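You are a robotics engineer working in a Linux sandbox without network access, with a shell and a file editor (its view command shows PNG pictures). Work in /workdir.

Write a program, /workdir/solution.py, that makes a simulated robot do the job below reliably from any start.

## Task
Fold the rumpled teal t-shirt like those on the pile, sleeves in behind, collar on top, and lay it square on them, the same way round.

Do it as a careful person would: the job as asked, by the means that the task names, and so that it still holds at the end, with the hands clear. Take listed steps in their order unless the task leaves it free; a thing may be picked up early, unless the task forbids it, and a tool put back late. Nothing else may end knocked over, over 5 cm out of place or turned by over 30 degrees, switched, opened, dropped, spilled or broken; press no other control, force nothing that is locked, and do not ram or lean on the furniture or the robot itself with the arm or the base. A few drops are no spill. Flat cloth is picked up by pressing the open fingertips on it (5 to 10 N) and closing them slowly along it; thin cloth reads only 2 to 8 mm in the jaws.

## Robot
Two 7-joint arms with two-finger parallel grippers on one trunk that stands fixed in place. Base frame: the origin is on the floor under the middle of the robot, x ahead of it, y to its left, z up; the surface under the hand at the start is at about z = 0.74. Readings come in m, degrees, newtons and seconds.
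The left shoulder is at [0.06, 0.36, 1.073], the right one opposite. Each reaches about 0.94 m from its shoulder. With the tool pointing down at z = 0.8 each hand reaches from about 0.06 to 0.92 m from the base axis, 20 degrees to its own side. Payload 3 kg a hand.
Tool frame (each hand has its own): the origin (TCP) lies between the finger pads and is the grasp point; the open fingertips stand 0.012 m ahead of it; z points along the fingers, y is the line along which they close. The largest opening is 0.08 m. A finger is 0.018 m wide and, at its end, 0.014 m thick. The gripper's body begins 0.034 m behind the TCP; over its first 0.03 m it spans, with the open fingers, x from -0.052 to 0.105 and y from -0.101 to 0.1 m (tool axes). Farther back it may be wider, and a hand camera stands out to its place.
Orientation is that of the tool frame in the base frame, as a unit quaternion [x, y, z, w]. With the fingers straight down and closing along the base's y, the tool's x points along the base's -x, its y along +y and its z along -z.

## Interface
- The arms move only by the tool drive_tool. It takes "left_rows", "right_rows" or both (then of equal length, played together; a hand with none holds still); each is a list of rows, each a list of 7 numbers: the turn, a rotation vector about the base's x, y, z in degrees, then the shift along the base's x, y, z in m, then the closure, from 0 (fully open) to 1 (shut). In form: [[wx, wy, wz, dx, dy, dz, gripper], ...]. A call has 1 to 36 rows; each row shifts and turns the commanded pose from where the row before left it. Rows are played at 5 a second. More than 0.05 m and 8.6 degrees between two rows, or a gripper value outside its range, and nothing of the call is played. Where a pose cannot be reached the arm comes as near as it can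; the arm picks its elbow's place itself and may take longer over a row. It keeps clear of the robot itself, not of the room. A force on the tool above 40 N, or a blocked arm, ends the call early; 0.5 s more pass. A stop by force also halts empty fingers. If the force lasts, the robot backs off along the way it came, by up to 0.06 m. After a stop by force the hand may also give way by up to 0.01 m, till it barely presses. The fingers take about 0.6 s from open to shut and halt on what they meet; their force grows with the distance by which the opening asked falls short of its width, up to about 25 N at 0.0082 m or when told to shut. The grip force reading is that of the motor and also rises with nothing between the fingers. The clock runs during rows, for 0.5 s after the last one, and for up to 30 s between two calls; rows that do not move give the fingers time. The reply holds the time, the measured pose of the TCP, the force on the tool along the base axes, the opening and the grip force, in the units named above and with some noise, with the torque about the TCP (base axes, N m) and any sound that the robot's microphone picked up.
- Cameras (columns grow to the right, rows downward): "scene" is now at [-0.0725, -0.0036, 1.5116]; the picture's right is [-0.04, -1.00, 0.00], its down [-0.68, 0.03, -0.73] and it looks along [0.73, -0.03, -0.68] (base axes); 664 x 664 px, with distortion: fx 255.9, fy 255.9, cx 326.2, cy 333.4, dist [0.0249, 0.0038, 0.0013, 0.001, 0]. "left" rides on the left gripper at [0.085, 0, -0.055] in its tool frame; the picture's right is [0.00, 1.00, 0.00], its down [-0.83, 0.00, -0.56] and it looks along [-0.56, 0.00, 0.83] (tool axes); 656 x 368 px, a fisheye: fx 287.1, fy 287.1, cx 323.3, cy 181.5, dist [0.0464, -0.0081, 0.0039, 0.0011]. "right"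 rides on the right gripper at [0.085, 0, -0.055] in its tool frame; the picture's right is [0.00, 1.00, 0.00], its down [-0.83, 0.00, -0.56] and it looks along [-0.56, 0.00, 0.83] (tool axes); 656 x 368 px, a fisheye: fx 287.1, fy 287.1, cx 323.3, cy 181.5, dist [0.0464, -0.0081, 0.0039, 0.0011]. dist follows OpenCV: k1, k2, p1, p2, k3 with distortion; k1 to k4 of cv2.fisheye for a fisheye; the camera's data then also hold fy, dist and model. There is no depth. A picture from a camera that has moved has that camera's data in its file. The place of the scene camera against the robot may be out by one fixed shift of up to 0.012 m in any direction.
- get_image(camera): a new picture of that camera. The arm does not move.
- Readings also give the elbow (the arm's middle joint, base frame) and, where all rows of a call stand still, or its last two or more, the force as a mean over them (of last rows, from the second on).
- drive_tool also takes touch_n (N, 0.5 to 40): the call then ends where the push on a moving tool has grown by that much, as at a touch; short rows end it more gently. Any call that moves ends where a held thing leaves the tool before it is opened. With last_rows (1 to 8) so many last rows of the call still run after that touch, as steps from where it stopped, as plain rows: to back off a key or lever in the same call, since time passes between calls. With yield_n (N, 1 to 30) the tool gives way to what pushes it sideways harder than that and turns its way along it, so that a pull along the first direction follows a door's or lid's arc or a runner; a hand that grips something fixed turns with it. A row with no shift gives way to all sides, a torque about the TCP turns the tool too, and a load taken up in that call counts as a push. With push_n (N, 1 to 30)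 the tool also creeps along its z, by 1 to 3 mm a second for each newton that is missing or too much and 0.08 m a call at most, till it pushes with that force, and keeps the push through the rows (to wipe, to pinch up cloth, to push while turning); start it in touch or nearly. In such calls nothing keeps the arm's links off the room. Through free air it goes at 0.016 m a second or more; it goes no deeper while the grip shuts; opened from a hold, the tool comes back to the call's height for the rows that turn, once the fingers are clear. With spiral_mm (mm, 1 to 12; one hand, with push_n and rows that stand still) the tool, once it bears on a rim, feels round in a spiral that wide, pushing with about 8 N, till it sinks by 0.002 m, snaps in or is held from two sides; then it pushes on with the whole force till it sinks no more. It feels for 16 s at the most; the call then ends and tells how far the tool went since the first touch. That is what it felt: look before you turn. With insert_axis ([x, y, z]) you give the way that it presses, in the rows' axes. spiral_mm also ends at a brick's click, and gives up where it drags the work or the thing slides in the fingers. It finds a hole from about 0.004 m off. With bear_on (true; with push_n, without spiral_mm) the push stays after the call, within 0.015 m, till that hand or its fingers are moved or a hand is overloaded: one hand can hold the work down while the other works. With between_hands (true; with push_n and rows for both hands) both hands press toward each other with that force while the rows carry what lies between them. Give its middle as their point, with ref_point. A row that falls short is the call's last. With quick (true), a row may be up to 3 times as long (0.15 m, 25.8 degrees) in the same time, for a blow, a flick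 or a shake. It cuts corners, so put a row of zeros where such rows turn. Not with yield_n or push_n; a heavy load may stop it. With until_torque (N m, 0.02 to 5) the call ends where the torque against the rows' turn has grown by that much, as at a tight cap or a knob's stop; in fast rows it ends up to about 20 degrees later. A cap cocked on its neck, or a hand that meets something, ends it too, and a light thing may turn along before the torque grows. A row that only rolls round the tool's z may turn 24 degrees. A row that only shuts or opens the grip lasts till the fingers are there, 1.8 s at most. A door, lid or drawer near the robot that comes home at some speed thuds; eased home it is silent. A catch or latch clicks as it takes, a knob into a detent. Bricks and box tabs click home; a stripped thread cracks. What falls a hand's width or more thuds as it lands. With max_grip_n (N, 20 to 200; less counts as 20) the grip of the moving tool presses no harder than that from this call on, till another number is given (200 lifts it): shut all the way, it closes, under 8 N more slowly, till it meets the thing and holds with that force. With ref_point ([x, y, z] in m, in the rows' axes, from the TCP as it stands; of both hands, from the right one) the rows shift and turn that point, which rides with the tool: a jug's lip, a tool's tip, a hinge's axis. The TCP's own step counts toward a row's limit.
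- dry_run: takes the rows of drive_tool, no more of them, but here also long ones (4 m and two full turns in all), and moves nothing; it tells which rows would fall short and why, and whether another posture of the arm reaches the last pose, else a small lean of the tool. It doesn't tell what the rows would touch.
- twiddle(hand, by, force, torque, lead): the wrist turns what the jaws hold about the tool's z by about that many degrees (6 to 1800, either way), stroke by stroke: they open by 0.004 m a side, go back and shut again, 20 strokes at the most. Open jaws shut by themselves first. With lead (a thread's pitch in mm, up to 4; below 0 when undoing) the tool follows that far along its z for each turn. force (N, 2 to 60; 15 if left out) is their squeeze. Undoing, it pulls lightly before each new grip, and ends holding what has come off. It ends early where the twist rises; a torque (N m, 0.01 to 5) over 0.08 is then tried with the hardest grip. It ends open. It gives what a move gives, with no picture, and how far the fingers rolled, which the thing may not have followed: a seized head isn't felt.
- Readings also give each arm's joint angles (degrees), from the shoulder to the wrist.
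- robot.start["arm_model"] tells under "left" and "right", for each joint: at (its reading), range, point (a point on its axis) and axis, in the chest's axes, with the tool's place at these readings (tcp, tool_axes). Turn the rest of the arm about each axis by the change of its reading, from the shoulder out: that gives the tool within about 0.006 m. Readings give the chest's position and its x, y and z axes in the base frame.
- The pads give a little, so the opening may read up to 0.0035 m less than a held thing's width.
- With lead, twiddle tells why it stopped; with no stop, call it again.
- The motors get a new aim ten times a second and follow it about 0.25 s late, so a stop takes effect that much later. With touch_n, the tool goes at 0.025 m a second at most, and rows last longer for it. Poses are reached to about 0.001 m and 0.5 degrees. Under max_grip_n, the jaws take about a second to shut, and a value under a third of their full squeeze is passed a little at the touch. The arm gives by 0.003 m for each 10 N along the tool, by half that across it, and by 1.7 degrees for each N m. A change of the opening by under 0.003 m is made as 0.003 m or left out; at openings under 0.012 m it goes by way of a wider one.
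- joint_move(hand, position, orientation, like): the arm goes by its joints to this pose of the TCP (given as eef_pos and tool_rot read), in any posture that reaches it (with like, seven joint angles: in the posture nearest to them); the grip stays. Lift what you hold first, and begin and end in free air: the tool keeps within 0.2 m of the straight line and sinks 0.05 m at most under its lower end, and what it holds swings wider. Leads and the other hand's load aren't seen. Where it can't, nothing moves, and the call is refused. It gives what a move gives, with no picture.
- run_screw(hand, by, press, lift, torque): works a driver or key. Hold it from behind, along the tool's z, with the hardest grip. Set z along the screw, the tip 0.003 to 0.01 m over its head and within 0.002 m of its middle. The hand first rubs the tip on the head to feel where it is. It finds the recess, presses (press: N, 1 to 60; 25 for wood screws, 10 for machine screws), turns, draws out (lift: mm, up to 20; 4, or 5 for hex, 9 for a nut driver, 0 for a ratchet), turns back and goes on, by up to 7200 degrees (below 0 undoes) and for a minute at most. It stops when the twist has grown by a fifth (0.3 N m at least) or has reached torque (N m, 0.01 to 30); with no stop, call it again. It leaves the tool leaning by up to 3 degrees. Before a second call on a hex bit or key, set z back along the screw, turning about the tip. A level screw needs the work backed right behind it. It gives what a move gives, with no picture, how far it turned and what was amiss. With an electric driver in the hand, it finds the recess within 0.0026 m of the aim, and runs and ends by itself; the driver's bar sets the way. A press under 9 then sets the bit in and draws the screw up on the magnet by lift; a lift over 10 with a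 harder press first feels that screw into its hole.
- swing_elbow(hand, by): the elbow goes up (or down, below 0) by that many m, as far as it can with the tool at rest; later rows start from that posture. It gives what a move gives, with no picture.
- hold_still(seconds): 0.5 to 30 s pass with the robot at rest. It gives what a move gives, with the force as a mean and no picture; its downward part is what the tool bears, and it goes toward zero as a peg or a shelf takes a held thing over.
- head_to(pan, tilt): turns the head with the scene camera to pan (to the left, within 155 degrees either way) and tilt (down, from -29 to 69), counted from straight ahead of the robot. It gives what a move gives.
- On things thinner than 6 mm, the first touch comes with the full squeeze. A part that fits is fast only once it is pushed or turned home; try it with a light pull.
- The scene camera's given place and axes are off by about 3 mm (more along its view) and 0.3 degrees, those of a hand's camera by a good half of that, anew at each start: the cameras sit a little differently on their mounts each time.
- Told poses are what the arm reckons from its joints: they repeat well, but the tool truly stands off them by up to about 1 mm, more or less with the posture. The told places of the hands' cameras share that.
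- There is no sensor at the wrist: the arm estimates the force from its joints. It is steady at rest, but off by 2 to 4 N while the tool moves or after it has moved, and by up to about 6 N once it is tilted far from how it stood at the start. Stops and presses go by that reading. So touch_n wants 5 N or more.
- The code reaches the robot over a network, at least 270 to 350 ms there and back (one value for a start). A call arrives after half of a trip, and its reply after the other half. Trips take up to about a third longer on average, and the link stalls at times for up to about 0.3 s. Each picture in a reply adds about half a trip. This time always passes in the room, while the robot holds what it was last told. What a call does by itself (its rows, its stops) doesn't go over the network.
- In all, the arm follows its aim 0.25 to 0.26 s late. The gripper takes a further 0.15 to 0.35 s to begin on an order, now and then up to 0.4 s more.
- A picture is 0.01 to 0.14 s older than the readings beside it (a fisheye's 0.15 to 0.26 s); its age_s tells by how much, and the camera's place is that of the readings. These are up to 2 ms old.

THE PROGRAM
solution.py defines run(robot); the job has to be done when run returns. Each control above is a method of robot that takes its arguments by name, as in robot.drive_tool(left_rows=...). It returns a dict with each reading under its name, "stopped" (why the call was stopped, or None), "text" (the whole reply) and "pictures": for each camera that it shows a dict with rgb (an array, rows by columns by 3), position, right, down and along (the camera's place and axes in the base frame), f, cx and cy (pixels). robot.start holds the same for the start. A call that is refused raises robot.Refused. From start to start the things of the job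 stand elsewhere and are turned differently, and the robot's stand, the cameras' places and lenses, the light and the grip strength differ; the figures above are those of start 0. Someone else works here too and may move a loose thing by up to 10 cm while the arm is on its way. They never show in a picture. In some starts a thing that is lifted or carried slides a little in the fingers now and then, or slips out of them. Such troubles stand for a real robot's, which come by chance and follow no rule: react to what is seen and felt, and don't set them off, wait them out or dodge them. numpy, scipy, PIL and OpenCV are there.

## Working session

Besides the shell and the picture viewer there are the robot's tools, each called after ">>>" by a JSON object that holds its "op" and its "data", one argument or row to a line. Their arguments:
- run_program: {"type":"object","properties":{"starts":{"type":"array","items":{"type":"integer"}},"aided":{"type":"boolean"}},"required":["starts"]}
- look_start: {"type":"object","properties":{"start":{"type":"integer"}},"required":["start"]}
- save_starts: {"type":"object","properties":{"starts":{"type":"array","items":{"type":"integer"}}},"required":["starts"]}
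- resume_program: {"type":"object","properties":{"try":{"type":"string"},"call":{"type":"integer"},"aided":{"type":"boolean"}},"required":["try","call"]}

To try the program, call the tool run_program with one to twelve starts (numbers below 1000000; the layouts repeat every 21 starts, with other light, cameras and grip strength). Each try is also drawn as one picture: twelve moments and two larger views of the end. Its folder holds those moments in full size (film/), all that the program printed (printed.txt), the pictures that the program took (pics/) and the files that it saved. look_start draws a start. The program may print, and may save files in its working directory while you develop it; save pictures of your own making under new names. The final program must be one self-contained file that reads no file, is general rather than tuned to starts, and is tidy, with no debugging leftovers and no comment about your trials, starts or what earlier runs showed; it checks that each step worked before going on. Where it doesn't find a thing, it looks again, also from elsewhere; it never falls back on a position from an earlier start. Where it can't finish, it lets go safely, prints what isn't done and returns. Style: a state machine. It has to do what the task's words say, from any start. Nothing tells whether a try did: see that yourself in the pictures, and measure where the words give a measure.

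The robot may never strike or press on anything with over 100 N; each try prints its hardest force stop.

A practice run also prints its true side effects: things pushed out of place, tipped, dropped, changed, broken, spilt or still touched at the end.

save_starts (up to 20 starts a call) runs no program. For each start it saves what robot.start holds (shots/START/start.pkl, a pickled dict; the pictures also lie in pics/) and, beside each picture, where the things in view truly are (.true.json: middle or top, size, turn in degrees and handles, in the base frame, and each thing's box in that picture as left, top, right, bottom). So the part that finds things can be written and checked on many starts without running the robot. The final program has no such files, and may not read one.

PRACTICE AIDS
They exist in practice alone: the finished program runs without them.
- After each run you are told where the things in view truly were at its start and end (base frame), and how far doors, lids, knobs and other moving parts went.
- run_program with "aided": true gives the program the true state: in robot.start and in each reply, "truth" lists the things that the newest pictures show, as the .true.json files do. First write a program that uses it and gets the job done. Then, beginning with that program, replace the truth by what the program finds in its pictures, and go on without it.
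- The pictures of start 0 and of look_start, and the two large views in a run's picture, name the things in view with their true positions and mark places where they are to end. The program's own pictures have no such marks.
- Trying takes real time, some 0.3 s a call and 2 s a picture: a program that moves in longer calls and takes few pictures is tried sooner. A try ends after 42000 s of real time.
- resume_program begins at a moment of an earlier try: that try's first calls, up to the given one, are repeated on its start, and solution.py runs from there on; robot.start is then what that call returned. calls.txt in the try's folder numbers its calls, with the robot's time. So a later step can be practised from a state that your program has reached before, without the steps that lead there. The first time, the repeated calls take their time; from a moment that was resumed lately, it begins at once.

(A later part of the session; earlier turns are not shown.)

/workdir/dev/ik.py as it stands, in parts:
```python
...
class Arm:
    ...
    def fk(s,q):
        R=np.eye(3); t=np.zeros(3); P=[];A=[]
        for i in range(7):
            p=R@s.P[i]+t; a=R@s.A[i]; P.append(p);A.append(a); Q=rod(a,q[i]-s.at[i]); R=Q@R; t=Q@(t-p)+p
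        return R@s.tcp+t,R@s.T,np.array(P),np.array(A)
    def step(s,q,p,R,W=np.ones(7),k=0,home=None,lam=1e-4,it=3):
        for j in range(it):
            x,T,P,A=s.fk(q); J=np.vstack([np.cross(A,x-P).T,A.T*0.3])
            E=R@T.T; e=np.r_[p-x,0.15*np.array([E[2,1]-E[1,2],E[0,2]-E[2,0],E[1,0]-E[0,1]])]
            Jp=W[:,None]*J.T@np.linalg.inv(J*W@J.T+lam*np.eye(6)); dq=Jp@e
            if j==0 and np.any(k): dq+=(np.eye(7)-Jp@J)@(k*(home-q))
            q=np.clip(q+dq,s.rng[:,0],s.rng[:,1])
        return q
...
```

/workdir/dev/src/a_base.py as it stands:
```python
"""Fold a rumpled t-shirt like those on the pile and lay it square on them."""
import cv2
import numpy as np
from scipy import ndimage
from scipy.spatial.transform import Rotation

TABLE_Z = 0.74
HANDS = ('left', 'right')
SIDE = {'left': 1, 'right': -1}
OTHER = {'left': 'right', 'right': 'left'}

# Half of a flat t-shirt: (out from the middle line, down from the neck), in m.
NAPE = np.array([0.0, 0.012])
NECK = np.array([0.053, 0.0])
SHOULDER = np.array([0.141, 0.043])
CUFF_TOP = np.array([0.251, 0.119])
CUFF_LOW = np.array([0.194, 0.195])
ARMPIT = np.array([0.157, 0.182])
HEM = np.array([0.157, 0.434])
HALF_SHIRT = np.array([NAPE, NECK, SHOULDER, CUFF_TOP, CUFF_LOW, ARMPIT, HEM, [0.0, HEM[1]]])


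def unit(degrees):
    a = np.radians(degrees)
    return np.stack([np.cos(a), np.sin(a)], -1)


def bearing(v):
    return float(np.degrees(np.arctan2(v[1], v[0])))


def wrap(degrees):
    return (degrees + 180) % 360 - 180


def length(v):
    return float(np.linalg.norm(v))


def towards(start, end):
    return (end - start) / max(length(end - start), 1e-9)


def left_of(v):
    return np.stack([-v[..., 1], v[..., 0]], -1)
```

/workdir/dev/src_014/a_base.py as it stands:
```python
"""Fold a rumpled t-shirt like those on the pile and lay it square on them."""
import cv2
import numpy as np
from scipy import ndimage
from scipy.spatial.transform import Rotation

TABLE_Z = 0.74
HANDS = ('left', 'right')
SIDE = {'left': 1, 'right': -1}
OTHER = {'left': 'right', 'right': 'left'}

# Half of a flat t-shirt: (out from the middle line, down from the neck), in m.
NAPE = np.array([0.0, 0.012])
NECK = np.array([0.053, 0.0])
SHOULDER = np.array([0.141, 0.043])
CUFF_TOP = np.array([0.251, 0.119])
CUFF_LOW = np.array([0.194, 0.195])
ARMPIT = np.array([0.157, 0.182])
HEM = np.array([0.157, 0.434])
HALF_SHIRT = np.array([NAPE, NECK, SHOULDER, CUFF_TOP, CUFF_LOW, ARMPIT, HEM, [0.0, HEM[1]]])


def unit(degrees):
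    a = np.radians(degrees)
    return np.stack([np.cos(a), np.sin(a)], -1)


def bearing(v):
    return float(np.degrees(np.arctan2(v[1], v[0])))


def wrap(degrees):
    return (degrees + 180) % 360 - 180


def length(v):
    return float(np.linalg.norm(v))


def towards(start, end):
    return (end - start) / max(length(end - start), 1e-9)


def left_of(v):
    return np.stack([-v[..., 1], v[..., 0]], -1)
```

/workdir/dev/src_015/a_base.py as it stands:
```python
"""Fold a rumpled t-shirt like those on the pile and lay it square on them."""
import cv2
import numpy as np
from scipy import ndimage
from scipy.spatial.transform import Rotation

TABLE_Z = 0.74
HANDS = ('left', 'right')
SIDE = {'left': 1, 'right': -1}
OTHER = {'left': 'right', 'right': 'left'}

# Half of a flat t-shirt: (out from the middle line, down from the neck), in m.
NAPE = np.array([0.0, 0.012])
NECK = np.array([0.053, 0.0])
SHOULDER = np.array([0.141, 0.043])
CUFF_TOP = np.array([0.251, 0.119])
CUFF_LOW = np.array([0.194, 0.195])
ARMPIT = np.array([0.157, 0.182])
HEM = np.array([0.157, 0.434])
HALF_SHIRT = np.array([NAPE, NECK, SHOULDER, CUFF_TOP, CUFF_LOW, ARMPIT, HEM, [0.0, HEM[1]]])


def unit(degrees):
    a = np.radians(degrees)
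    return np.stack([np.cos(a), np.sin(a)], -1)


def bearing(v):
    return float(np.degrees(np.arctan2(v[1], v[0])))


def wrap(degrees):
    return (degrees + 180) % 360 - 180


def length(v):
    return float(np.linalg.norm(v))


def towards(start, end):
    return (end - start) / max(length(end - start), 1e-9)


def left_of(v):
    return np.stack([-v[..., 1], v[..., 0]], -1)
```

```bash
cd /workdir/runs; ls -d 01[1-4]*; for d in 01[1-4]_start*; do echo "== $d"; grep -E "^(face|one side|strip|packet|left held|right held)" $d/log.txt | cut -c1-200; done; diff /workdir/dev/src_014/d_job.py /workdir/dev/src_015/d_job.py | head -80
```

```text
011_start8
012_start7
013_start2
013_start6
013_start7
014_start0
014_start1
014_start10
014_start11
014_start2
014_start3
014_start4
014_start5
014_start6
014_start7
014_start8
014_start9
== 011_start8
== 012_start7
== 013_start2
== 013_start6
== 013_start7
== 014_start0
face up True yaws {'left': -90, 'right': -70} sleeve left
== 014_start1
face up False yaws {'left': 70, 'right': 90} sleeve right
one side misfit 0.007575 crease [0.094,0.038] wavy 0.02414 hem [0.134,0.385] cuff [0.245,0.117] origin [0.744,-0.205] 76.75
face up True yaws {'left': -90, 'right': 90} sleeve right
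face up False yaws {'left': -90, 'right': 90} sleeve right
one side misfit 0.007372 crease [0.068,0.078] wavy 0.007214 hem [0.11,0.407] cuff [0.251,0.119] origin [0.791,-0.15] 91.5
right held [0.303,0.11] flap 0.1192
left held [0.177,0.386] flap 0.009379
strip centre [0.62,-0.012] -89.5 widths [0.172,0.166] length 0.3916 wavy 0.007043 skew 5.145 notch 0.01845
== 014_start10
face up False yaws {'left': 70, 'right': 90} sleeve right
one side misfit 0.007144 crease [0.064,0.085] wavy 0.01316 hem [0.082,0.423] cuff [0.241,0.122] origin [0.834,-0.21] 93
right held [0.291,0.104] flap 0.107
left held [0.158,0.396] flap -0.009866
strip centre [0.645,-0.018] -84.97 widths [0.181,0.159] length 0.4103 wavy 0.009486 skew 7.055 notch 0.01575
== 014_start11
face up False yaws {'left': 70, 'right': 90} sleeve right
one side misfit 0.007643 crease [0.066,0.063] wavy 0.009168 hem [0.149,0.383] cuff [0.246,0.105] origin [0.836,-0.223] 90.75
right held [0.293,0.107] flap 0.1093
left held [0.199,0.37] flap 0.03047
strip centre [0.652,-0.014] -92.41 widths [0.165,0.175] length 0.3965 wavy 0.02138 skew -15.29 notch 0.013
packet centre [0.651,-0.12] -97.23 widths [0.178,0.174] length 0.2045 wavy 0.005181 skew 7.358 fill 0.9195
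== 014_start2
== 014_start3
face up True yaws {'left': -90, 'right': -70} sleeve left
face up False yaws {'left': -90, 'right': 90} sleeve left
one side misfit 0.003267 crease [0.086,0.081] wavy 0.003089 hem [0.151,0.436] cuff [0.247,0.111] origin [0.77,0.275] -88
left held [0.314,0.115] flap 0.1304
right held [0.218,0.424] flap 0.05085
strip centre [0.618,0.062] 91.46 widths [0.155,0.167] length 0.4336 wavy 0.004101 skew -2.09 notch 0.01342
== 014_start4
face up False yaws {'left': -90, 'right': 90} sleeve right
== 014_start5
face up True yaws {'left': -90, 'right': -70} sleeve left
== 014_start6
face up True yaws {'left': -90, 'right': -70} sleeve left
face up False yaws {'left': -90, 'right': 90} sleeve left
one side misfit 0.004336 crease [0.075,0.088] wavy 0.004326 hem [0.15,0.439] cuff [0.25,0.106] origin [0.81,0.288] -90.5
left held [0.309,0.095] flap 0.1258
right held [0.225,0.416] flap 0.05769
strip centre [0.65,0.103] 91.33 widths [0.163,0.174] length 0.4333 wavy 0.002793 skew 4.494 notch 0.0146
== 014_start7
face up True yaws {'left': -90, 'right': 90} sleeve right
== 014_start8
face up False yaws {'left': 70, 'right': 90} sleeve right
one side misfit 0.008055 crease [0.062,0.084] wavy 0.037 hem [0.096,0.386] cuff [0.251,0.124] origin [0.797,-0.193] 91.5
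face up True yaws {'left': -90, 'right': 90} sleeve right
== 014_start9
face up False yaws {'left': -90, 'right': 90} sleeve right
one side misfit 0.00758 crease [0.078,0.108] wavy 0.04743 hem [0.082,0.395] cuff [0.245,0.126] origin [0.79,-0.209] 96.5
face up True yaws {'left': -90, 'right': 90} sleeve right
5c5,10
< HANG_SPAN = 0.30
---
> HANG_SPAN = 0.29
> SLACK_SPAN = 0.24
> HEM_DIP = 0.02
> HALF_OPENING = 0.035
> HALF_ARCH = 0.1
> HALF_SWEEP = 0.02
8,9c13,14
< CREASE_LOSS = 0.005
< HEM_NARROWER = 0.008
---
> CREASE_LOSS = 0.011
> HEM_NARROWER = 0.004
143a149
>             self.arms.move(*self.arms.releasing({hand: self.arms.aim[hand] for hand in poses}))
176c182,183
<         self.arms.move({'right': self.resting('right'), 'left': self.looking(self.middle)}, {})
---
>         aside = changed(self.resting('right'), (-0.08, -0.18) if self.stage in ('strip', 'packet') else (0, 0))
>         self.arms.move({'right': aside, 'left': self.looking(self.middle)}, {})
285,286c292
<         out = left_of(down) * np.sign(left_of(down) @ side.frame.out)
<         cuff_in, hem_in = -side.frame.out, -(down + out) / np.sqrt(2)
---
>         cuff_in, hem_in = -side.frame.out, self.shirt.inward(side.hem)
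318,319c324,326
<         def both(hem_x, hem_z, sleeve_x, sleeve_z, lean=0):
<             return {hand: reaching(hand, (x, y + SIDE[hand] * HANG_SPAN / 2), z, yaws[hand], (lean, 0))
---
>         def both(hem_x, hem_z, sleeve_x, sleeve_z, lean=0, span=HANG_SPAN):
>             inward = 150 * (HANG_SPAN - span)
>             return {hand: reaching(hand, (x, y + SIDE[hand] * span / 2), z, yaws[hand], (lean, -SIDE[hand] * inward))
322,324c329,332
<         hang = [both(self.near + 0.05, 1.13, self.near + 0.05, 1.13 + lead), both(gap, 1.17, gap, 1.17 + lead)]
<         draw = [both(gap - 0.02, 0.86, gap - 0.02, 0.86 + lead), both(self.near - 0.01, 0.8, self.near + 0.075, 0.85),
<                 both(centre + 0.01, 0.8, centre + 0.09, 0.84),
---
>         hang = [both(self.near + 0.05, 1.13, self.near + 0.05, 1.13 + lead, span=SLACK_SPAN),
>                 both(gap, 1.17 - HEM_DIP, gap, 1.17 + lead, span=SLACK_SPAN)]
>         draw = [both(gap - 0.02, 0.86, gap - 0.02, 0.86 + lead, span=HANG_SPAN - 0.02),
>                 both(self.near - 0.01, 0.8, self.near + 0.075, 0.85), both(centre + 0.01, 0.8, centre + 0.09, 0.84),
350c358
<             if misfit < 0.008 and np.abs(offsets - self.width / 2).max() < 0.05 and wavy < 0.025:
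---
>             if misfit < 0.008 and np.abs(offsets - self.width / 2).max() < 0.04 and wavy < 0.025 and frame.to_shirt(side.hem)[1] > 0.405:
363,367c371,372
<         if way > 0:
<             hem_y = min(-0.15 + 0.7 * (self.near - 0.52), self.left - 0.02 - HEM[1])
<         else:
<             hem_y = min(0.225, self.left - 0.125)
<         far_x = max(self.near - 0.005, 0.53) + self.width
---
>         hem_y = min(-0.13, self.left - 0.04 - HEM[1]) if way > 0 else max(0.23, self.right + 0.035 + HEM[1])
>         far_x = max(self.near + 0.012, 0.545) + self.width
393,413c398,410
<         """Carries the hem over to the collar."""
<         box, inset = self.box, 0.016
<         far = box.across * np.sign(box.across[0])
<         fold = box.foot + (box.length - self.pile.length + 0.004) * box.axis
<         points, places = {}, {}
<         for hand in HANDS:
<             outward = SIDE[hand] * far - box.axis
<             corner = self.shirt.corner(box.foot + SIDE[hand] * far * box.widths[0] / 2, outward / np.sqrt(2))
<             points[hand] = corner - inset * outward
<             travel = 2 * (fold - points[hand]) @ box.axis - 0.015
<             places[hand] = arch(points[hand], points[hand] + travel * box.axis, 0.76, 0.788, 0.4 * travel)
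<             self.note(hand, 'point', points[hand], 'travel', travel)
<         for yaws in ((-85, 40), (-70, 40), (-85, 55), (-55, 40), (-100, 40), (-70, 25), (-40, 40), (-55, 25), (-115, 40)):
<             yaws = dict(zip(HANDS, yaws))
<             poses = {hand: pose(points[hand], TOUCH_Z, yaw, 19 * unit(yaw), SIDE_OPENING) for hand, yaw in yaws.items()}
<             leans = {'left': 19 * unit(yaws['left']), 'right': 30 * unit(yaws['right'])}
<             legs = [{hand: self.above_pile(reaching(hand, *places[hand][i], yaws[hand], leans[hand])) for hand in HANDS}
<                     | {'step': step} for i, step in enumerate((0.025, 0.04, 0.04, 0.03))]
<             self.note('try', yaws, [stretch(hand, p) for hand, p in poses.items()])
<             if all(map(self.clear_of_pile, poses.values())) and self.get_ready(poses, legs):
<                 self.grab(poses)
---
>         """Carries the middle of the hem over to the collar."""
```

```bash
cd /workdir/runs; for k in 5 0 1; do echo "== $k"; sed -n '/state fold_in_half/,$p' 015_start$k/log.txt | cut -c1-170 | grep -v pic; done | head -90
```

```text
== 5
state fold_in_half
half [0.629,-0.122,0.755,0.83,0.0,0.0,0.035] [0.623,0.278,0.785,0.83,0.406,-27.997,0.0]
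   c67 t=166.3 r=3760 l[0.629,-0.122,0.786] F[2,2,1] w34.8 r[0.42,-0.521,1.0] F[2,1,0] w80.0 q3 -3 6 ey 0.15   
   c68 t=169.0 r=3799 l[0.63,-0.122,0.755] F[0,1,3] w35.0 r[0.419,-0.521,1.0] F[2,0,0] w80.0 q3 -3 6 ey 0.15  TOUCH 
   c69 t=171.0 r=3855 l[0.63,-0.122,0.755] F[2,1,4] w3.5 r[0.42,-0.521,1.0] F[2,0,0] w80.0 q3 -3 6 ey 0.15   
   c70 t=175.1 r=3969 l[0.623,0.278,0.785] F[1,2,2] w3.2 r[0.42,-0.521,1.0] F[2,1,0] w80.0 q3 11 6 ey 0.37   
halved
   c72 t=177.9 r=4048 l[0.622,0.289,0.844] F[1,-1,0] w30.3 r[0.42,-0.52,1.0] F[2,1,0] w80.0 q3 9 6 ey 0.37   
state inspect
   c73 t=181.2 r=4055 l[0.629,0.061,1.099] F[0,1,0] w80.0 r[0.42,-0.52,1.0] F[1,1,1] w80.0 q3 8 6 ey 0.28   
state choose
stage packet area 0.03335 print False
packet centre [0.623,0.195] 91.61 widths [0.177,0.162] length 0.2104 wavy 0.007115 skew 3.957 fill 0.9357
state lay_on_pile
   c75 t=183.8 r=4063 l[0.63,0.06,1.1] F[0,2,0] w80.0 r[0.42,-0.52,1.0] F[1,0,1] w80.0 q3 -19 6 ey 0.25 joint  
ready True 1.614 90.26
   c77 t=186.6 r=4074 l[0.626,0.1,0.791] F[1,1,0] w35.5 r[0.419,-0.52,0.999] F[1,0,2] w80.0 q3 -15 6 ey 0.21   
   c78 t=189.1 r=4137 l[0.627,0.101,0.763] F[-1,3,3] w30.2 r[0.419,-0.52,0.999] F[1,0,2] w80.0 q3 -14 6 ey 0.21  TOUCH 
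   c79 t=191.1 r=4203 l[0.626,0.1,0.762] F[3,0,4] w6.8 r[0.419,-0.52,0.999] F[1,0,1] w80.0 q3 -14 6 ey 0.20   
   c80 t=194.6 r=4323 l[0.619,0.29,1.055] F[1,1,1] w3.5 r[0.419,-0.52,0.999] F[1,0,0] w80.0 q3 -25 6 ey 0.34   
lifted
   c82 t=198.8 r=4437 l[0.892,0.493,1.04] F[0,1,1] w3.4 r[0.419,-0.52,0.999] F[0,-1,-1] w80.0 q3 -32 6 ey 0.36   
over
   c84 t=203.2 r=4545 l[0.643,0.485,0.812] F[1,2,3] w3.4 r[0.419,-0.52,0.999] F[0,-1,-2] w80.0 q3 -2 6 ey 0.37   
laid
   c86 t=205.9 r=4602 l[0.632,0.485,0.87] F[1,2,0] w30.4 r[0.419,-0.52,0.999] F[0,-1,-2] w80.0 q3 -13 6 ey 0.36   
state verify
   c87 t=209.4 r=4611 l[0.694,0.438,1.031] F[1,1,1] w80.0 r[0.419,-0.52,0.999] F[1,0,-1] w80.0 q3 -24 6 ey 0.35   
   c89 t=212.5 r=4619 l[0.629,0.161,1.101] F[2,0,1] w80.0 r[0.419,-0.52,0.999] F[0,0,-1] w80.0 q3 -14 6 ey 0.30   
== 0
state fold_in_half
half [0.667,-0.118,0.755,0.666,0.0,0.0,0.035] [0.663,0.274,0.785,0.666,0.325,-27.998,0.0]
   c66 t=164.7 r=3681 l[0.68,0.057,1.1] F[-1,0,0] w80.0 r[0.469,-0.521,0.998] F[0,0,0] w79.6 q3 -7 -0 ey 0.25 joint  
   c68 t=167.8 r=3688 l[0.668,-0.118,0.785] F[0,-1,0] w35.0 r[0.47,-0.521,0.998] F[0,0,2] w79.6 q3 -4 -0 ey 0.15   
   c69 t=170.4 r=3732 l[0.668,-0.119,0.756] F[0,0,2] w35.0 r[0.469,-0.521,0.998] F[-1,0,2] w79.6 q3 -4 -0 ey 0.15  TOUCH 
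   c70 t=172.5 r=3795 l[0.668,-0.119,0.756] F[-1,1,4] w2.4 r[0.469,-0.521,0.998] F[-1,0,2] w79.6 q3 -4 -0 ey 0.15   
   c71 t=176.4 r=3904 l[0.663,0.275,0.785] F[-1,0,-1] w2.4 r[0.469,-0.521,0.998] F[-1,0,1] w79.6 q3 15 -0 ey 0.39   
halved
   c73 t=179.1 r=3977 l[0.662,0.286,0.845] F[-1,1,-1] w30.4 r[0.47,-0.521,0.998] F[-2,0,1] w79.6 q3 14 -0 ey 0.39   
state inspect
   c74 t=181.8 r=3983 l[0.68,0.058,1.1] F[1,0,0] w80.0 r[0.47,-0.521,0.998] F[0,0,1] w79.6 q3 9 -0 ey 0.27   
state choose
stage packet area 0.03529 print False
packet centre [0.662,0.201] 98.3 widths [0.185,0.157] length 0.2374 wavy 0.0354 skew 11.4 fill 0.8695
state lay_on_pile
   c76 t=184.5 r=3991 l[0.68,0.058,1.1] F[-1,0,0] w80.0 r[0.469,-0.521,0.998] F[0,0,1] w79.6 q3 -17 -0 ey 0.24 joint  
ready True 8.297 83.44
   c78 t=187.4 r=4005 l[0.677,0.101,0.79] F[-1,0,1] w50.0 r[0.469,-0.521,0.998] F[0,0,1] w79.6 q3 -15 -0 ey 0.21   
   c79 t=190.1 r=4084 l[0.678,0.1,0.76] F[0,0,3] w50.0 r[0.469,-0.521,0.998] F[0,0,1] w79.6 q3 -14 -0 ey 0.21  TOUCH 
   c80 t=192.1 r=4152 l[0.678,0.101,0.759] F[0,0,5] w6.4 r[0.469,-0.521,0.998] F[0,0,1] w79.6 q3 -14 -0 ey 0.21   
   c81 t=195.8 r=4248 l[0.644,0.314,1.081] F[-2,0,-1] w5.6 r[0.47,-0.521,0.998] F[-1,0,1] w79.6 q3 -25 -0 ey 0.34   
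lifted
   c83 t=200.3 r=4373 l[0.971,0.491,1.065] F[-3,0,0] w5.2 r[0.469,-0.521,0.998] F[-1,1,0] w79.6 q3 -6 -1 ey 0.38   
over
   c85 t=205.0 r=4516 l[0.694,0.482,0.808] F[0,1,0] w5.4 r[0.47,-0.521,0.998] F[0,0,2] w79.6 q3 -4 -1 ey 0.37   
laid
   c87 t=207.8 r=4584 l[0.683,0.482,0.868] F[-2,0,0] w30.4 r[0.47,-0.521,0.998] F[-1,0,0] w79.6 q3 -13 -1 ey 0.36   
state verify
   c88 t=211.2 r=4592 l[0.746,0.435,1.028] F[0,0,0] w80.0 r[0.469,-0.521,0.998] F[-1,0,1] w79.6 q3 -16 -1 ey 0.36   
   c90 t=214.2 r=4601 l[0.679,0.158,1.099] F[0,1,0] w80.0 r[0.469,-0.521,0.998] F[0,0,1] w79.6 q3 -8 -1 ey 0.29   
== 1
state fold_in_half
half [0.615,0.193,0.755,3.006,0.0,0.0,0.035] [0.632,-0.131,0.785,3.006,9.157,18.845,0.0]
   c53 t=135.8 r=3213 l[0.614,0.193,0.785] F[2,-4,1] w35.1 r[0.421,-0.52,0.999] F[0,0,-1] w80.0 q3 10 1 ey 0.32   
   c54 t=138.3 r=3255 l[0.614,0.193,0.756] F[2,-2,2] w35.1 r[0.421,-0.52,0.999] F[0,0,-1] w80.0 q3 9 1 ey 0.32  TOUCH 
   c55 t=140.4 r=3315 l[0.614,0.192,0.756] F[2,-4,6] w3.1 r[0.421,-0.52,0.999] F[0,0,-1] w80.0 q3 8 1 ey 0.31   
   c56 t=144.1 r=3412 l[0.632,-0.13,0.784] F[2,-3,-1] w2.7 r[0.421,-0.52,0.999] F[0,0,-1] w80.0 q3 4 1 ey 0.14   
halved
   c58 t=146.7 r=3480 l[0.632,-0.14,0.844] F[2,-2,0] w30.0 r[0.421,-0.52,0.999] F[0,0,0] w80.0 q3 4 1 ey 0.14   
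state inspect
   c59 t=149.3 r=3488 l[0.632,0.111,1.1] F[1,0,0] w80.0 r[0.422,-0.52,0.999] F[0,0,-1] w80.0 q3 10 1 ey 0.30   
state choose
stage packet area 0.04258 print False
packet centre [0.632,-0.054] -96.68 widths [0.193,0.172] length 0.2577 wavy 0.02827 skew -0.804 fill 0.9054
state lay_on_pile
   c61 t=153.1 r=3499 l[0.632,0.111,1.1] F[0,-3,1] w80.0 r[0.421,-0.52,0.999] F[0,0,0] w80.0 q3 -55 1 ey 0.22 joint  
ready True -6.678 -81.56
   c63 t=156.4 r=3531 l[0.644,0.046,0.791] F[0,-2,1] w69.0 r[0.421,-0.52,0.999] F[0,-1,0] w80.0 q3 -37 1 ey 0.13   
   c64 t=159.1 r=3625 l[0.644,0.045,0.759] F[0,-1,4] w69.0 r[0.421,-0.52,0.999] F[0,-1,0] w80.0 q3 -35 1 ey 0.13  TOUCH 
   c65 t=162.0 r=3741 l[0.644,0.045,0.758] F[2,-3,5] w14.0 r[0.421,-0.52,0.999] F[0,-1,0] w80.0 q3 -35 1 ey 0.13   
   c66 t=165.9 r=3884 l[0.616,-0.183,1.1] F[2,-1,-3] w8.2 r[0.422,-0.52,0.999] F[0,0,-1] w80.0 q3 -41 1 ey 0.13   
lifted
   c68 t=173.2 r=4087 l[0.942,0.543,1.084] F[1,-1,-1] w7.4 r[0.422,-0.52,0.999] F[0,0,0] w80.0 q3 -18 1 ey 0.39   
over
   c70 t=178.0 r=4230 l[0.645,0.534,0.807] F[3,-2,3] w7.8 r[0.422,-0.52,0.999] F[0,0,0] w80.0 q3 6 0 ey 0.42   
laid
   c72 t=180.6 r=4331 l[0.634,0.534,0.864] F[0,-3,0] w30.0 r[0.422,-0.52,0.999] F[1,0,0] w80.0 q3 -3 0 ey 0.40   
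state verify
   c73 t=184.1 r=4435 l[0.696,0.486,1.027] F[1,-2,0] w79.6 r[0.421,-0.52,0.999] F[0,0,0] w80.0 q3 -43 0 ey 0.32   
```

```bash
cd /workdir/runs; for k in 1 3 2; do echo "== $k"; cat 016_start$k/log.txt | cut -c1-260 | grep -v pic; done | head -100
```

```text
== 1
== 3
== 2
   c1 t=2.3 r=4 l[0.64,0.079,1.1] F[2,0,2] w79.9 r[0.5,-0.35,1.02] F[0,-1,0] w79.9 q3 13 -2 ey 0.29   
   c3 t=4.8 r=13 l[0.64,0.08,1.1] F[2,0,2] w79.9 r[0.5,-0.35,1.02] F[0,-1,0] w79.9 q3 -16 -2 ey 0.26 joint  
   c4 t=7.5 r=17 l[0.696,0.394,1.03] F[1,0,3] w79.9 r[0.5,-0.349,1.02] F[-1,-1,0] w79.9 q3 -26 -2 ey 0.33   
pile [0.748,0.438] 2.244 [0.176,0.188] 0.2307 print [0.729,0.442] 0.7739 mat [0.522,-0.324]
grip left [0.697,0.07,0.84,-180.0,-10.0,0.0,0.035] [0.557,0.07,0.84,0.0,35.0,0.0,0.035] 0.1166
   c6 t=10.9 r=27 l[0.502,0.283,1.0] F[1,-1,2] w79.9 r[0.501,-0.34,1.0] F[-1,-2,1] w79.9 q3 -17 -1 ey 0.38   
ready True
   c8 t=15.8 r=39 l[0.697,0.07,0.841] F[-1,1,3] w34.9 r[0.556,0.07,0.841] F[0,-2,1] w34.9 q3 -1 6 ey 0.24   
joints (24.6 48 -1.4 79 5.6 62.4 -159.4) (35.7 33.2 5.9 111.9 -76.7 25.4 108.8)
   c10 t=19.0 r=52 l[0.693,0.194,0.98] F[1,0,2] w34.9 r[0.561,0.145,0.98] F[0,-3,-1] w34.9 q3 -5 18 ey 0.30   
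   c11 t=22.6 r=59 l[0.657,0.22,1.031] F[3,0,2] w34.9 r[0.656,0.08,1.03] F[1,-3,0] w34.9 q3 -12 57 ey 0.33   
   c12 t=24.1 r=63 l[0.8,0.22,1.04] F[1,2,3] w34.9 r[0.799,0.08,1.04] F[-1,-3,0] w34.9 q3 -8 42 ey 0.31   
   c13 t=26.4 r=67 l[0.6,0.22,0.84] F[2,0,5] w34.9 r[0.6,0.08,0.84] F[-1,-2,0] w34.9 q3 9 25 ey 0.32   
   c15 t=30.0 r=76 l[0.502,0.284,1.0] F[1,1,2] w79.7 r[0.502,-0.34,1.0] F[-1,-1,0] w79.9 q3 -10 118 ey 0.37   
goal [0.748,0.438] [0.7,0.243]
   c16 t=31.7 r=80 l[0.502,0.283,1.0] F[0,0,3] w79.7 r[0.502,-0.34,1.0] F[0,0,0] w79.9 q3 -32 118 ey 0.40 joint  
lean [0.743,0.554,0.759,-90.0,0.0,0.0,0.08]
   c17 t=35.4 r=87 l[0.737,0.55,0.853] F[1,2,2] w79.7 r[0.502,-0.34,1.0] F[-2,-1,-1] w79.9 q3 -33 118 ey 0.35  stopped in row 11 (left hand): the arm was blocked; the commanded pose is now the measured one 

         ~~~~^^^^^^^^
  File "solution.py", line 1145, in test_pile
    ~~~~~~~~~^^^^^^^^^^^
  File "solution.py", line 543, in move
    raise Interrupted(stopped)
<run_path>.Interrupted: stopped in row 11 (left hand): the arm was blocked; the commanded pose is now the measured one

   c18 t=38.5 r=95 l[0.501,0.283,1.0] F[1,0,4] w79.7 r[0.503,-0.34,1.0] F[-1,-1,1] w79.9 q3 -38 118 ey 0.41   cat: 016_start1/log.txt: No such file or directory
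cat: 016_start3/log.txt: No such file or directory
```

```bash
cd /workdir/runs; ls -d 016*; for d in 016*; do echo "== $d"; sed -n '/^goal/,$p' $d/log.txt | cut -c1-330 | grep -v pic | grep -E "goal|lean|stopped|fetched|returned|ey" | cut -c1-330 | head -24; done 2>/dev/null | cut -c1-250 | head -90; cat /workdir/dev/ik.py
```

```text
016_start0
016_start10
016_start11
016_start2
016_start5
016_start7
016_start9
== 016_start0
goal [0.797,0.485] [0.755,0.345]
   c16 t=32.3 r=81 l[0.55,0.331,1.0] F[-1,1,0] w80.0 r[0.549,-0.34,1.001] F[0,0,1] w79.8 q3 -19 27 ey 0.36 joint  
   c17 t=35.0 r=88 l[0.777,0.486,0.815] F[-1,1,1] w80.0 r[0.549,-0.34,1.001] F[0,0,0] w79.8 q3 -13 27 ey 0.38   
   c18 t=37.2 r=95 l[0.777,0.485,0.795] F[-1,0,3] w80.0 r[0.549,-0.34,1.001] F[0,0,0] w79.8 q3 -12 27 ey 0.38  TOUCH 
   c19 t=40.1 r=109 l[0.735,0.345,0.844] F[-1,1,-1] w80.0 r[0.549,-0.34,1.001] F[0,1,0] w79.8 q3 -14 27 ey 0.32   
   c20 t=43.5 r=118 l[0.705,0.294,1.029] F[2,0,0] w80.0 r[0.549,-0.34,1.001] F[-1,0,1] w79.8 q3 -32 27 ey 0.29   
fetched ({'name': 'folded school t-shirt', 'centre': [0.769, 0.408, 0.771], 'size': [0.189, 0.229, 0.021], 'yaw': -71.0, 'tilt': 0, 'foot_top_z': [0.761, 0.782]} {'name': 'folded school t-shirt', 'centre': [0.774, 0.433, 0.75], 'size': [0.189, 0.229,
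   c23 t=46.8 r=131 l[0.704,0.295,1.03] F[-1,-1,-1] w80.0 r[0.549,-0.34,1.001] F[0,0,1] w79.8 q3 -1 27 ey 0.34 joint  
   c24 t=51.2 r=161 l[0.759,0.219,0.757] F[-1,-2,2] w80.0 r[0.549,-0.34,1.001] F[0,0,2] w79.8 q3 0 27 ey 0.25   
   c26 t=54.9 r=221 l[0.799,0.38,0.759] F[-2,-4,4] w80.0 r[0.549,-0.34,1.001] F[0,0,1] w79.8 q3 -4 27 ey 0.32   
   c27 t=57.0 r=226 l[0.8,0.36,0.859] F[-1,-1,0] w80.0 r[0.549,-0.34,1.001] F[0,0,1] w79.8 q3 -3 27 ey 0.31   
   c28 t=60.5 r=234 l[0.746,0.435,1.03] F[0,-1,-1] w80.0 r[0.549,-0.34,1.001] F[0,0,1] w79.8 q3 -3 27 ey 0.38   
returned ({'name': 'folded school t-shirt', 'centre': [0.802, 0.495, 0.771], 'size': [0.189, 0.229, 0.021], 'yaw': -78.0, 'tilt': 0, 'foot_top_z': [0.761, 0.782]} {'name': 'folded school t-shirt', 'centre': [0.798, 0.496, 0.75], 'size': [0.189, 0.229
== 016_start10
goal [0.795,0.436] [0.73,0.221]
   c16 t=31.5 r=77 l[0.551,0.282,1.0] F[0,-1,0] w80.0 r[0.55,-0.341,1.0] F[0,-1,1] w80.0 q3 -46 44 ey 0.37 joint  
lean [0.79,0.551,0.759,-90.0,0.0,0.0,0.08]
   c17 t=34.6 r=84 l[0.79,0.55,0.809] F[1,1,1] w80.0 r[0.55,-0.34,1.001] F[-1,0,1] w80.0 q3 -29 44 ey 0.38  stopped in row 12 (left hand): the arm was blocked; the commanded pose is now the measured one 
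    raise Interrupted(stopped)
<run_path>.Interrupted: stopped in row 12 (left hand): the arm was blocked; the commanded pose is now the measured one
   c18 t=37.6 r=91 l[0.549,0.282,1.0] F[-1,0,-1] w80.0 r[0.55,-0.34,1.0] F[0,1,2] w80.0 q3 -43 41 ey 0.37   
== 016_start11
goal [0.796,0.439] [0.751,0.288]
   c17 t=31.2 r=78 l[0.55,0.285,1.0] F[-1,-1,1] w79.9 r[0.55,-0.341,1.0] F[-2,-2,1] w80.1 q3 -48 -3 ey 0.37 joint  
lean [0.793,0.555,0.759,-90.0,0.0,8.0,0.08]
   c18 t=34.6 r=87 l[0.793,0.555,0.759] F[-2,1,2] w79.9 r[0.55,-0.341,1.0] F[-1,-2,2] w80.1 q3 -29 -3 ey 0.37   
   c20 t=37.9 r=102 l[0.748,0.387,0.759] F[0,1,0] w79.9 r[0.55,-0.341,1.0] F[-1,-1,0] w80.1 q3 -30 -3 ey 0.27   
   c21 t=39.7 r=108 l[0.748,0.404,0.85] F[-1,1,2] w79.9 r[0.55,-0.34,1.0] F[-2,-2,2] w80.1 q3 -35 -3 ey 0.28   
   c22 t=42.9 r=115 l[0.7,0.238,1.03] F[0,1,1] w79.9 r[0.55,-0.341,1.0] F[0,-2,2] w80.1 q3 -54 -3 ey 0.23   
fetched ({'name': 'folded school t-shirt', 'centre': [0.759, 0.282, 0.771], 'size': [0.189, 0.229, 0.021], 'yaw': -91.0, 'tilt': 0, 'foot_top_z': [0.761, 0.782]} {'name': 'folded school t-shirt', 'centre': [0.758, 0.285, 0.75], 'size': [0.189, 0.229,
   c25 t=46.4 r=129 l[0.701,0.238,1.03] F[1,0,-1] w79.9 r[0.55,-0.341,1.0] F[-1,-2,2] w80.1 q3 -2 -3 ey 0.32 joint  
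   c26 t=50.6 r=156 l[0.754,0.162,0.758] F[0,0,6] w79.9 r[0.55,-0.341,1.0] F[0,-2,0] w80.1 q3 -1 -3 ey 0.22   
   c28 t=54.1 r=226 l[0.799,0.335,0.758] F[0,-2,6] w80.1 r[0.55,-0.341,1.0] F[-1,0,0] w80.1 q3 -5 -3 ey 0.29   
   c29 t=56.1 r=250 l[0.8,0.313,0.86] F[1,1,1] w79.9 r[0.55,-0.34,1.0] F[0,-2,2] w80.1 q3 -4 -3 ey 0.29   
   c30 t=57.6 r=254 l[0.8,0.314,0.86] F[3,-1,1] w79.9 r[0.55,-0.341,1.0] F[-2,-2,1] w80.1 q3 -20 -3 ey 0.26 joint  
   c31 t=61.0 r=260 l[0.746,0.39,1.03] F[-2,-1,2] w79.9 r[0.55,-0.34,1.0] F[0,-2,3] w80.1 q3 -23 -3 ey 0.33   
returned ({'name': 'folded school t-shirt', 'centre': [0.794, 0.437, 0.771], 'size': [0.189, 0.229, 0.021], 'yaw': -86.0, 'tilt': 0, 'foot_top_z': [0.761, 0.782]} {'name': 'folded school t-shirt', 'centre': [0.796, 0.443, 0.75], 'size': [0.189, 0.229
== 016_start2
goal [0.748,0.438] [0.7,0.243]
   c16 t=31.7 r=80 l[0.502,0.283,1.0] F[0,0,3] w79.7 r[0.502,-0.34,1.0] F[0,0,0] w79.9 q3 -32 118 ey 0.40 joint  
lean [0.743,0.554,0.759,-90.0,0.0,0.0,0.08]
   c17 t=35.4 r=87 l[0.737,0.55,0.853] F[1,2,2] w79.7 r[0.502,-0.34,1.0] F[-2,-1,-1] w79.9 q3 -33 118 ey 0.35  stopped in row 11 (left hand): the arm was blocked; the commanded pose is now the measured one 
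    raise Interrupted(stopped)
<run_path>.Interrupted: stopped in row 11 (left hand): the arm was blocked; the commanded pose is now the measured one
   c18 t=38.5 r=95 l[0.501,0.283,1.0] F[1,0,4] w79.7 r[0.503,-0.34,1.0] F[-1,-1,1] w79.9 q3 -38 118 ey 0.41   
== 016_start5
goal [0.745,0.488] [0.715,0.387]
   c16 t=34.0 r=82 l[0.501,0.334,1.0] F[2,0,1] w80.0 r[0.5,-0.341,1.001] F[0,0,0] w79.8 q3 -13 -13 ey 0.38 joint  
   c17 t=37.5 r=90 l[0.745,0.488,0.817] F[0,1,0] w80.0 r[0.5,-0.341,1.001] F[-1,0,0] w79.8 q3 -10 -13 ey 0.38   
   c18 t=39.8 r=99 l[0.745,0.488,0.792] F[2,1,0] w80.0 r[0.5,-0.341,1.001] F[-1,0,0] w79.8 q3 -10 -13 ey 0.39  TOUCH 
   c19 t=42.4 r=115 l[0.714,0.387,0.842] F[0,2,0] w80.0 r[0.5,-0.341,1.001] F[-1,1,-1] w79.8 q3 -9 -13 ey 0.35   
   c20 t=45.7 r=124 l[0.664,0.337,1.03] F[0,-1,-1] w80.0 r[0.5,-0.341,1.001] F[-1,0,-1] w79.8 q3 -26 -13 ey 0.32   
fetched ({'name': 'folded school t-shirt', 'centre': [0.738, 0.445, 0.771], 'size': [0.189, 0.229, 0.021], 'yaw': -87.0, 'tilt': 0, 'foot_top_z': [0.761, 0.782]} {'name': 'folded school t-shirt', 'centre': [0.738, 0.452, 0.75], 'size': [0.189, 0.229,
   c23 t=51.2 r=152 l[0.719,0.261,0.758] F[1,1,3] w80.0 r[0.5,-0.341,1.001] F[0,1,0] w79.8 q3 -17 -13 ey 0.23   
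   c25 t=54.4 r=201 l[0.743,0.361,0.758] F[1,0,0] w80.0 r[0.5,-0.341,1.001] F[1,0,0] w79.8 q3 -20 -13 ey 0.26  stopped in row 9 (left hand): the force on the tool passed its limit at 40 N (the readings are from after the stop); the commanded pose is 
    raise Interrupted(stopped)
<run_path>.Interrupted: stopped in row 9 (left hand): the force on the tool passed its limit at 40 N (the readings are from after the stop); the commanded pose is now the measured one
   c26 t=58.1 r=210 l[0.501,0.332,1.0] F[1,1,1] w80.0 r[0.5,-0.342,1.0] F[0,2,-1] w79.8 q3 -20 -13 ey 0.39   
== 016_start7
goal [0.797,0.438] [0.745,0.266]
   c11 t=23.6 r=59 l[0.552,0.283,1.0] F[0,0,-1] w35.0 r[0.735,-0.022,0.982] F[-1,0,-2] w35.0 q3 -46 16 ey 0.37 joint  
lean [0.792,0.553,0.759,-90.0,0.0,8.0,0.08]
   c12 t=26.9 r=67 l[0.793,0.553,0.758] F[0,1,-1] w80.1 r[0.735,-0.022,0.983] F[-2,0,-3] w35.0 q3 -30 16 ey 0.37   
   c14 t=30.4 r=82 l[0.742,0.364,0.759] F[0,1,-2] w80.1 r[0.735,-0.022,0.982] F[-2,1,-2] w35.0 q3 -29 16 ey 0.26   
   c15 t=32.1 r=86 l[0.741,0.381,0.85] F[0,2,0] w80.1 r[0.735,-0.022,0.983] F[-3,0,-2] w35.0 q3 -35 16 ey 0.27   
   c16 t=35.4 r=94 l[0.696,0.216,1.03] F[0,3,0] w80.1 r[0.735,-0.022,0.982] F[-3,1,-3] w35.0 q3 -53 16 ey 0.22   
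fetched ({'name': 'folded school t-shirt', 'centre': [0.754, 0.259, 0.771], 'size': [0.189, 0.229, 0.021], 'yaw': -91.0, 'tilt': 0, 'foot_top_z': [0.761, 0.782]} {'name': 'folded school t-shirt', 'centre': [0.754, 0.261, 0.75], 'size': [0.189, 0.229,
   c19 t=39.0 r=108 l[0.696,0.216,1.03] F[0,3,1] w80.1 r[0.735,-0.022,0.983] F[-3,1,-3] w35.0 q3 -2 16 ey 0.31 joint  
   c20 t=42.1 r=115 l[0.724,0.176,0.94] F[-1,2,0] w80.1 r[0.735,-0.022,0.983] F[-2,1,-2] w35.0 q3 26 16 ey 0.32   
   c21 t=44.7 r=122 l[0.552,0.284,1.0] F[-1,1,-1] w80.1 r[0.735,-0.022,0.982] F[-2,1,-2] w80.1 q3 48 17 ey 0.33   
== 016_start9
goal [0.748,0.438] [0.704,0.29]
   c17 t=35.0 r=91 l[0.503,0.282,1.0] F[0,-1,0] w80.1 r[0.502,-0.341,1.0] F[-1,2,0] w80.1 q3 -31 -5 ey 0.39 joint  
lean [0.744,0.554,0.759,-90.0,0.0,8.0,0.08]
   c18 t=38.9 r=101 l[0.745,0.554,0.835] F[0,0,-1] w80.1 r[0.502,-0.341,1.0] F[0,0,2] w80.1 q3 -31 -5 ey 0.35  stopped in row 12 (left hand): the arm was blocked; the commanded pose is now the measured one 
    raise Interrupted(stopped)
<run_path>.Interrupted: stopped in row 12 (left hand): the arm was blocked; the commanded pose is now the measured one
   c19 t=41.9 r=108 l[0.501,0.284,1.0] F[1,-1,-1] w80.1 r[0.502,-0.341,1.0] F[0,0,3] w80.1 q3 -38 -5 ey 0.41   
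import json,pickle,numpy as np
from scipy.spatial.transform import Rotation as Rot
M=pickle.load(open('/workdir/shots/0/start.pkl','rb'))['arm_model']
CH=np.array([0,0,1.0729])
def rod(a,t):
    K=np.array([[0,-a[2],a[1]],[a[2],0,-a[0]],[-a[1],a[0],0]]); return np.eye(3)+np.sin(t)*K+(1-np.cos(t))*K@K
class Arm:
    def __init__(s,h):
        m=M[h]; s.h=h; s.at=np.radians(m['at']); s.P=np.array(m['point'])+CH; s.A=np.array(m['axis']); s.A/=np.linalg.norm(s.A,axis=1)[:,None]
        s.tcp=np.array(m['tcp'])+CH; s.T=Rot.from_matrix(np.array(m['tool_axes']).T).as_matrix(); s.rng=np.radians(m['range'])
    def fk(s,q):
        R=np.eye(3); t=np.zeros(3); P=[];A=[]
        for i in range(7):
            p=R@s.P[i]+t; a=R@s.A[i]; P.append(p);A.append(a); Q=rod(a,q[i]-s.at[i]); R=Q@R; t=Q@(t-p)+p
        return R@s.tcp+t,R@s.T,np.array(P),np.array(A)
    def step(s,q,p,R,W=np.ones(7),k=0,home=None,lam=1e-4,it=3):
        for j in range(it):
            x,T,P,A=s.fk(q); J=np.vstack([np.cross(A,x-P).T,A.T*0.3])
            E=R@T.T; e=np.r_[p-x,0.15*np.array([E[2,1]-E[1,2],E[0,2]-E[2,0],E[1,0]-E[0,1]])]
            Jp=W[:,None]*J.T@np.linalg.inv(J*W@J.T+lam*np.eye(6)); dq=Jp@e
            if j==0 and np.any(k): dq+=(np.eye(7)-Jp@J)@(k*(home-q))
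            q=np.clip(q+dq,s.rng[:,0],s.rng[:,1])
        return q
if __name__=='__main__':
    ns={}; exec(open('src/a_base.py').read()+open('src/c_arms.py').read(),ns)
    res=[]
    for k in (0,1,3,4,6,11):
        D=json.load(open(f'/workdir/runs/010_start{k}/kin.json'))
        for h in('left','right'):
            A=Arm(h)
            for a,b in zip(D,D[1:]):
                if b['tag']!='move': continue
                q=np.radians(a[h]['q']); pa,pb=np.array(a[h]['aim']),np.array(b[h]['aim']); n=max(2,int(np.linalg.norm(pa[:3]-pb[:3])/0.02),int(abs(pa[3]-pb[3])/4))
                for t in np.arange(1,n+1)/n:
                    p=pa+t*(pb-pa); q=A.step(q,p[:3],ns['rotation'](p).as_matrix())
                d=np.array(b[h]['q'])-np.degrees(q); res.append((k,h,a[h]['q'],b[h]['q'],d))
    np.set_printoptions(precision=1,suppress=True,linewidth=200)
    d=np.array([r[4] for r in res]); print(d.std(0), np.array([np.subtract(r[3],r[2]) for r in res]).std(0))
    for r in sorted(res,key=lambda r:-abs(r[4][2]))[:14]: print(r[0],r[1],np.array(r[2]),np.array(r[3]),r[4])
```

```bash
cd /workdir/dev; cat > t3.py <<'E'
from ik import *
np.set_printoptions(precision=3,suppress=True,linewidth=200)
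ns={}; exec(open('src/a_base.py').read()+open('src/c_arms.py').read(),ns)
A=Arm('left'); print(np.degrees(A.rng).round().tolist())
def solve(p,q3):
    q=np.radians([-20+0.65*-q3*0+0,30,q3,110,0,50,0]).astype(float); q[0]=np.radians(-ns['heading']('left',p[:2])-0.65*q3); q[6]=np.radians(p[3])
    W=np.ones(7); W[2]=0
    q=A.step(q,p[:3],ns['rotation'](p).as_matrix(),W=W,it=60); x,T,P,_=A.fk(q); return q,P,np.linalg.norm(x-p[:3])
def gap(P,px,py):
    seg=P[3]+np.linspace(0,1,60)[:,None]*(P[5]-P[3]); c=np.array([px-0.24,py+0.083])
    d=np.where(seg[:,0]<c[0],c[1]-seg[:,1],np.linalg.norm(seg[:,:2]-c,axis=1)); i=np.argmin(d); return round(d[i],3),round(i/59,2)
for name,px,py,p,q3 in (('9 blocked',.751,.437,[.745,.554,.84,-90,0,8,0],-31),('2 blocked',.751,.437,[.737,.55,.853,-90,0,0,0],-33),('10 blocked',.801,.437,[.79,.55,.809,-90,0,0,0],-29),('11 ok',.801,.437,[.793,.555,.759,-90,0,8,0],-29),('11 ok',.801,.437,[.793,.555,.85,-90,0,8,0],-29)):
    q,P,e=solve(np.array(p),q3); print(name,np.degrees(q).round(),P[3],P[5],gap(P,px,py),round(e,4))
for px,py in ((.751,.437),(.801,.437),(.751,.537),(.801,.537)):
  for q3 in (-30,-45,-60,-75,-90):
    p=np.array([px+0.025,py+.113,.759,-90,0,10,0]); q,P,e=solve(p,q3); print(px,py,q3,np.degrees(q).round(),P[3],gap(P,px,py),round(e,4))
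E
python3 t3.py
```

```text
[[-164.0, 164.0], [-99.0, 99.0], [-164.0, 164.0], [6.0, 174.0], [-164.0, 164.0], [-33.0, 179.0], [-209.0, 119.0]]
9 blocked [  11.   49.  -31.   88.   21.   47. -115.] [0.349 0.349 1.226] [0.665 0.489 1.04 ] (np.float64(0.091), np.float64(0.63)) 0.0
2 blocked [  11.   48.  -33.   88.   30.   53. -122.] [0.344 0.352 1.234] [0.663 0.503 1.06 ] (np.float64(0.08), np.float64(0.63)) 0.0
10 blocked [   5.   61.  -29.   69.   30.   57. -118.] [0.373 0.375 1.163] [0.712 0.509 1.016] (np.float64(0.066), np.float64(0.63)) 0.0
11 ok [   6.   67.  -29.   68.   24.   50. -112.] [0.381 0.368 1.131] [0.712 0.493 0.959] (np.float64(0.079), np.float64(0.63)) 0.0
11 ok [   6.   56.  -29.   72.   20.   56. -112.] [0.366 0.367 1.187] [0.711 0.494 1.05 ] (np.float64(0.076), np.float64(0.64)) 0.0
0.751 0.437 -30 [   9.   64.  -30.   75.   23.   46. -112.] [0.377 0.353 1.15 ] (np.float64(0.105), np.float64(0.54)) 0.0
0.751 0.437 -45 [  18.   70.  -45.   74.   42.   51. -120.] [0.38  0.317 1.124] (np.float64(0.126), np.float64(0.58)) 0.0
0.751 0.437 -60 [  25.   80.  -60.   72.   61.   59. -126.] [0.379 0.29  1.088] (np.float64(0.141), np.float64(0.61)) 0.0
0.751 0.437 -75 [  30.   91.  -75.   71.   78.   69. -129.] [0.374 0.274 1.045] (np.float64(0.149), np.float64(0.63)) 0.0
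0.751 0.437 -90 [ 124.  -99.  -90.   72. -111.   89.  -73.] [0.304 0.572 1.023] (np.float64(-0.052), np.float64(0.0)) 0.0318
0.801 0.437 -30 [   3.   75.  -30.   51.   23.   57. -108.] [0.386 0.384 1.085] (np.float64(0.082), np.float64(0.56)) 0.0
0.801 0.437 -45 [   9.   80.  -45.   50.   40.   61. -113.] [0.387 0.366 1.07 ] (np.float64(0.093), np.float64(0.56)) 0.0
0.801 0.437 -60 [  14.   86.  -60.   48.   57.   66. -116.] [0.386 0.355 1.052] (np.float64(0.101), np.float64(0.58)) 0.0
0.801 0.437 -75 [  16.   93.  -75.   48.   73.   72. -118.] [0.384 0.349 1.033] (np.float64(0.105), np.float64(0.58)) 0.0
0.801 0.437 -90 [ 110.  -99.  -90.   71.  133.  -33. -209.] [0.244 0.625 1.023] (np.float64(-0.165), np.float64(0.81)) 0.137
0.751 0.537 -30 [  -2.   69.  -30.   63.   24.   50. -118.] [0.38  0.411 1.117] (np.float64(0.127), np.float64(0.59)) 0.0
0.751 0.537 -45 [   6.   75.  -45.   62.   42.   55. -125.] [0.385 0.385 1.096] (np.float64(0.143), np.float64(0.61)) 0.0
0.751 0.537 -60 [  12.   83.  -60.   61.   60.   61. -129.] [0.387 0.365 1.069] (np.float64(0.154), np.float64(0.63)) 0.0
0.751 0.537 -75 [  15.   92.  -75.   60.   77.   69. -132.] [0.385 0.354 1.039] (np.float64(0.159), np.float64(0.64)) 0.0
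0.751 0.537 -90 [ 124.  -99.  -90.   60. -109.   86.  -85.] [0.303 0.573 1.023] (np.float64(0.019), np.float64(0.54)) 0.0226
0.801 0.537 -30 [ -15.   94.  -30.   12.   21.   72. -108.] [0.349 0.481 0.981] (np.float64(0.08), np.float64(0.61)) 0.0138
0.801 0.537 -45 [ -10.   91.  -45.   21.   38.   70. -112.] [0.361 0.47  1.008] (np.float64(0.089), np.float64(0.59)) 0.0101
0.801 0.537 -60 [  -3.   91.  -60.   30.   55.   69. -117.] [0.371 0.448 1.025] (np.float64(0.103), np.float64(0.61)) 0.0098
0.801 0.537 -75 [   0.   95.  -75.   32.   71.   72. -119.] [0.373 0.438 1.024] (np.float64(0.109), np.float64(0.61)) 0.0106
0.801 0.537 -90 [ 113.  -99.  -90.   56. -159.  -33.   81.] [0.257 0.616 1.023] (np.float64(-0.127), np.float64(0.85)) 0.3022
```

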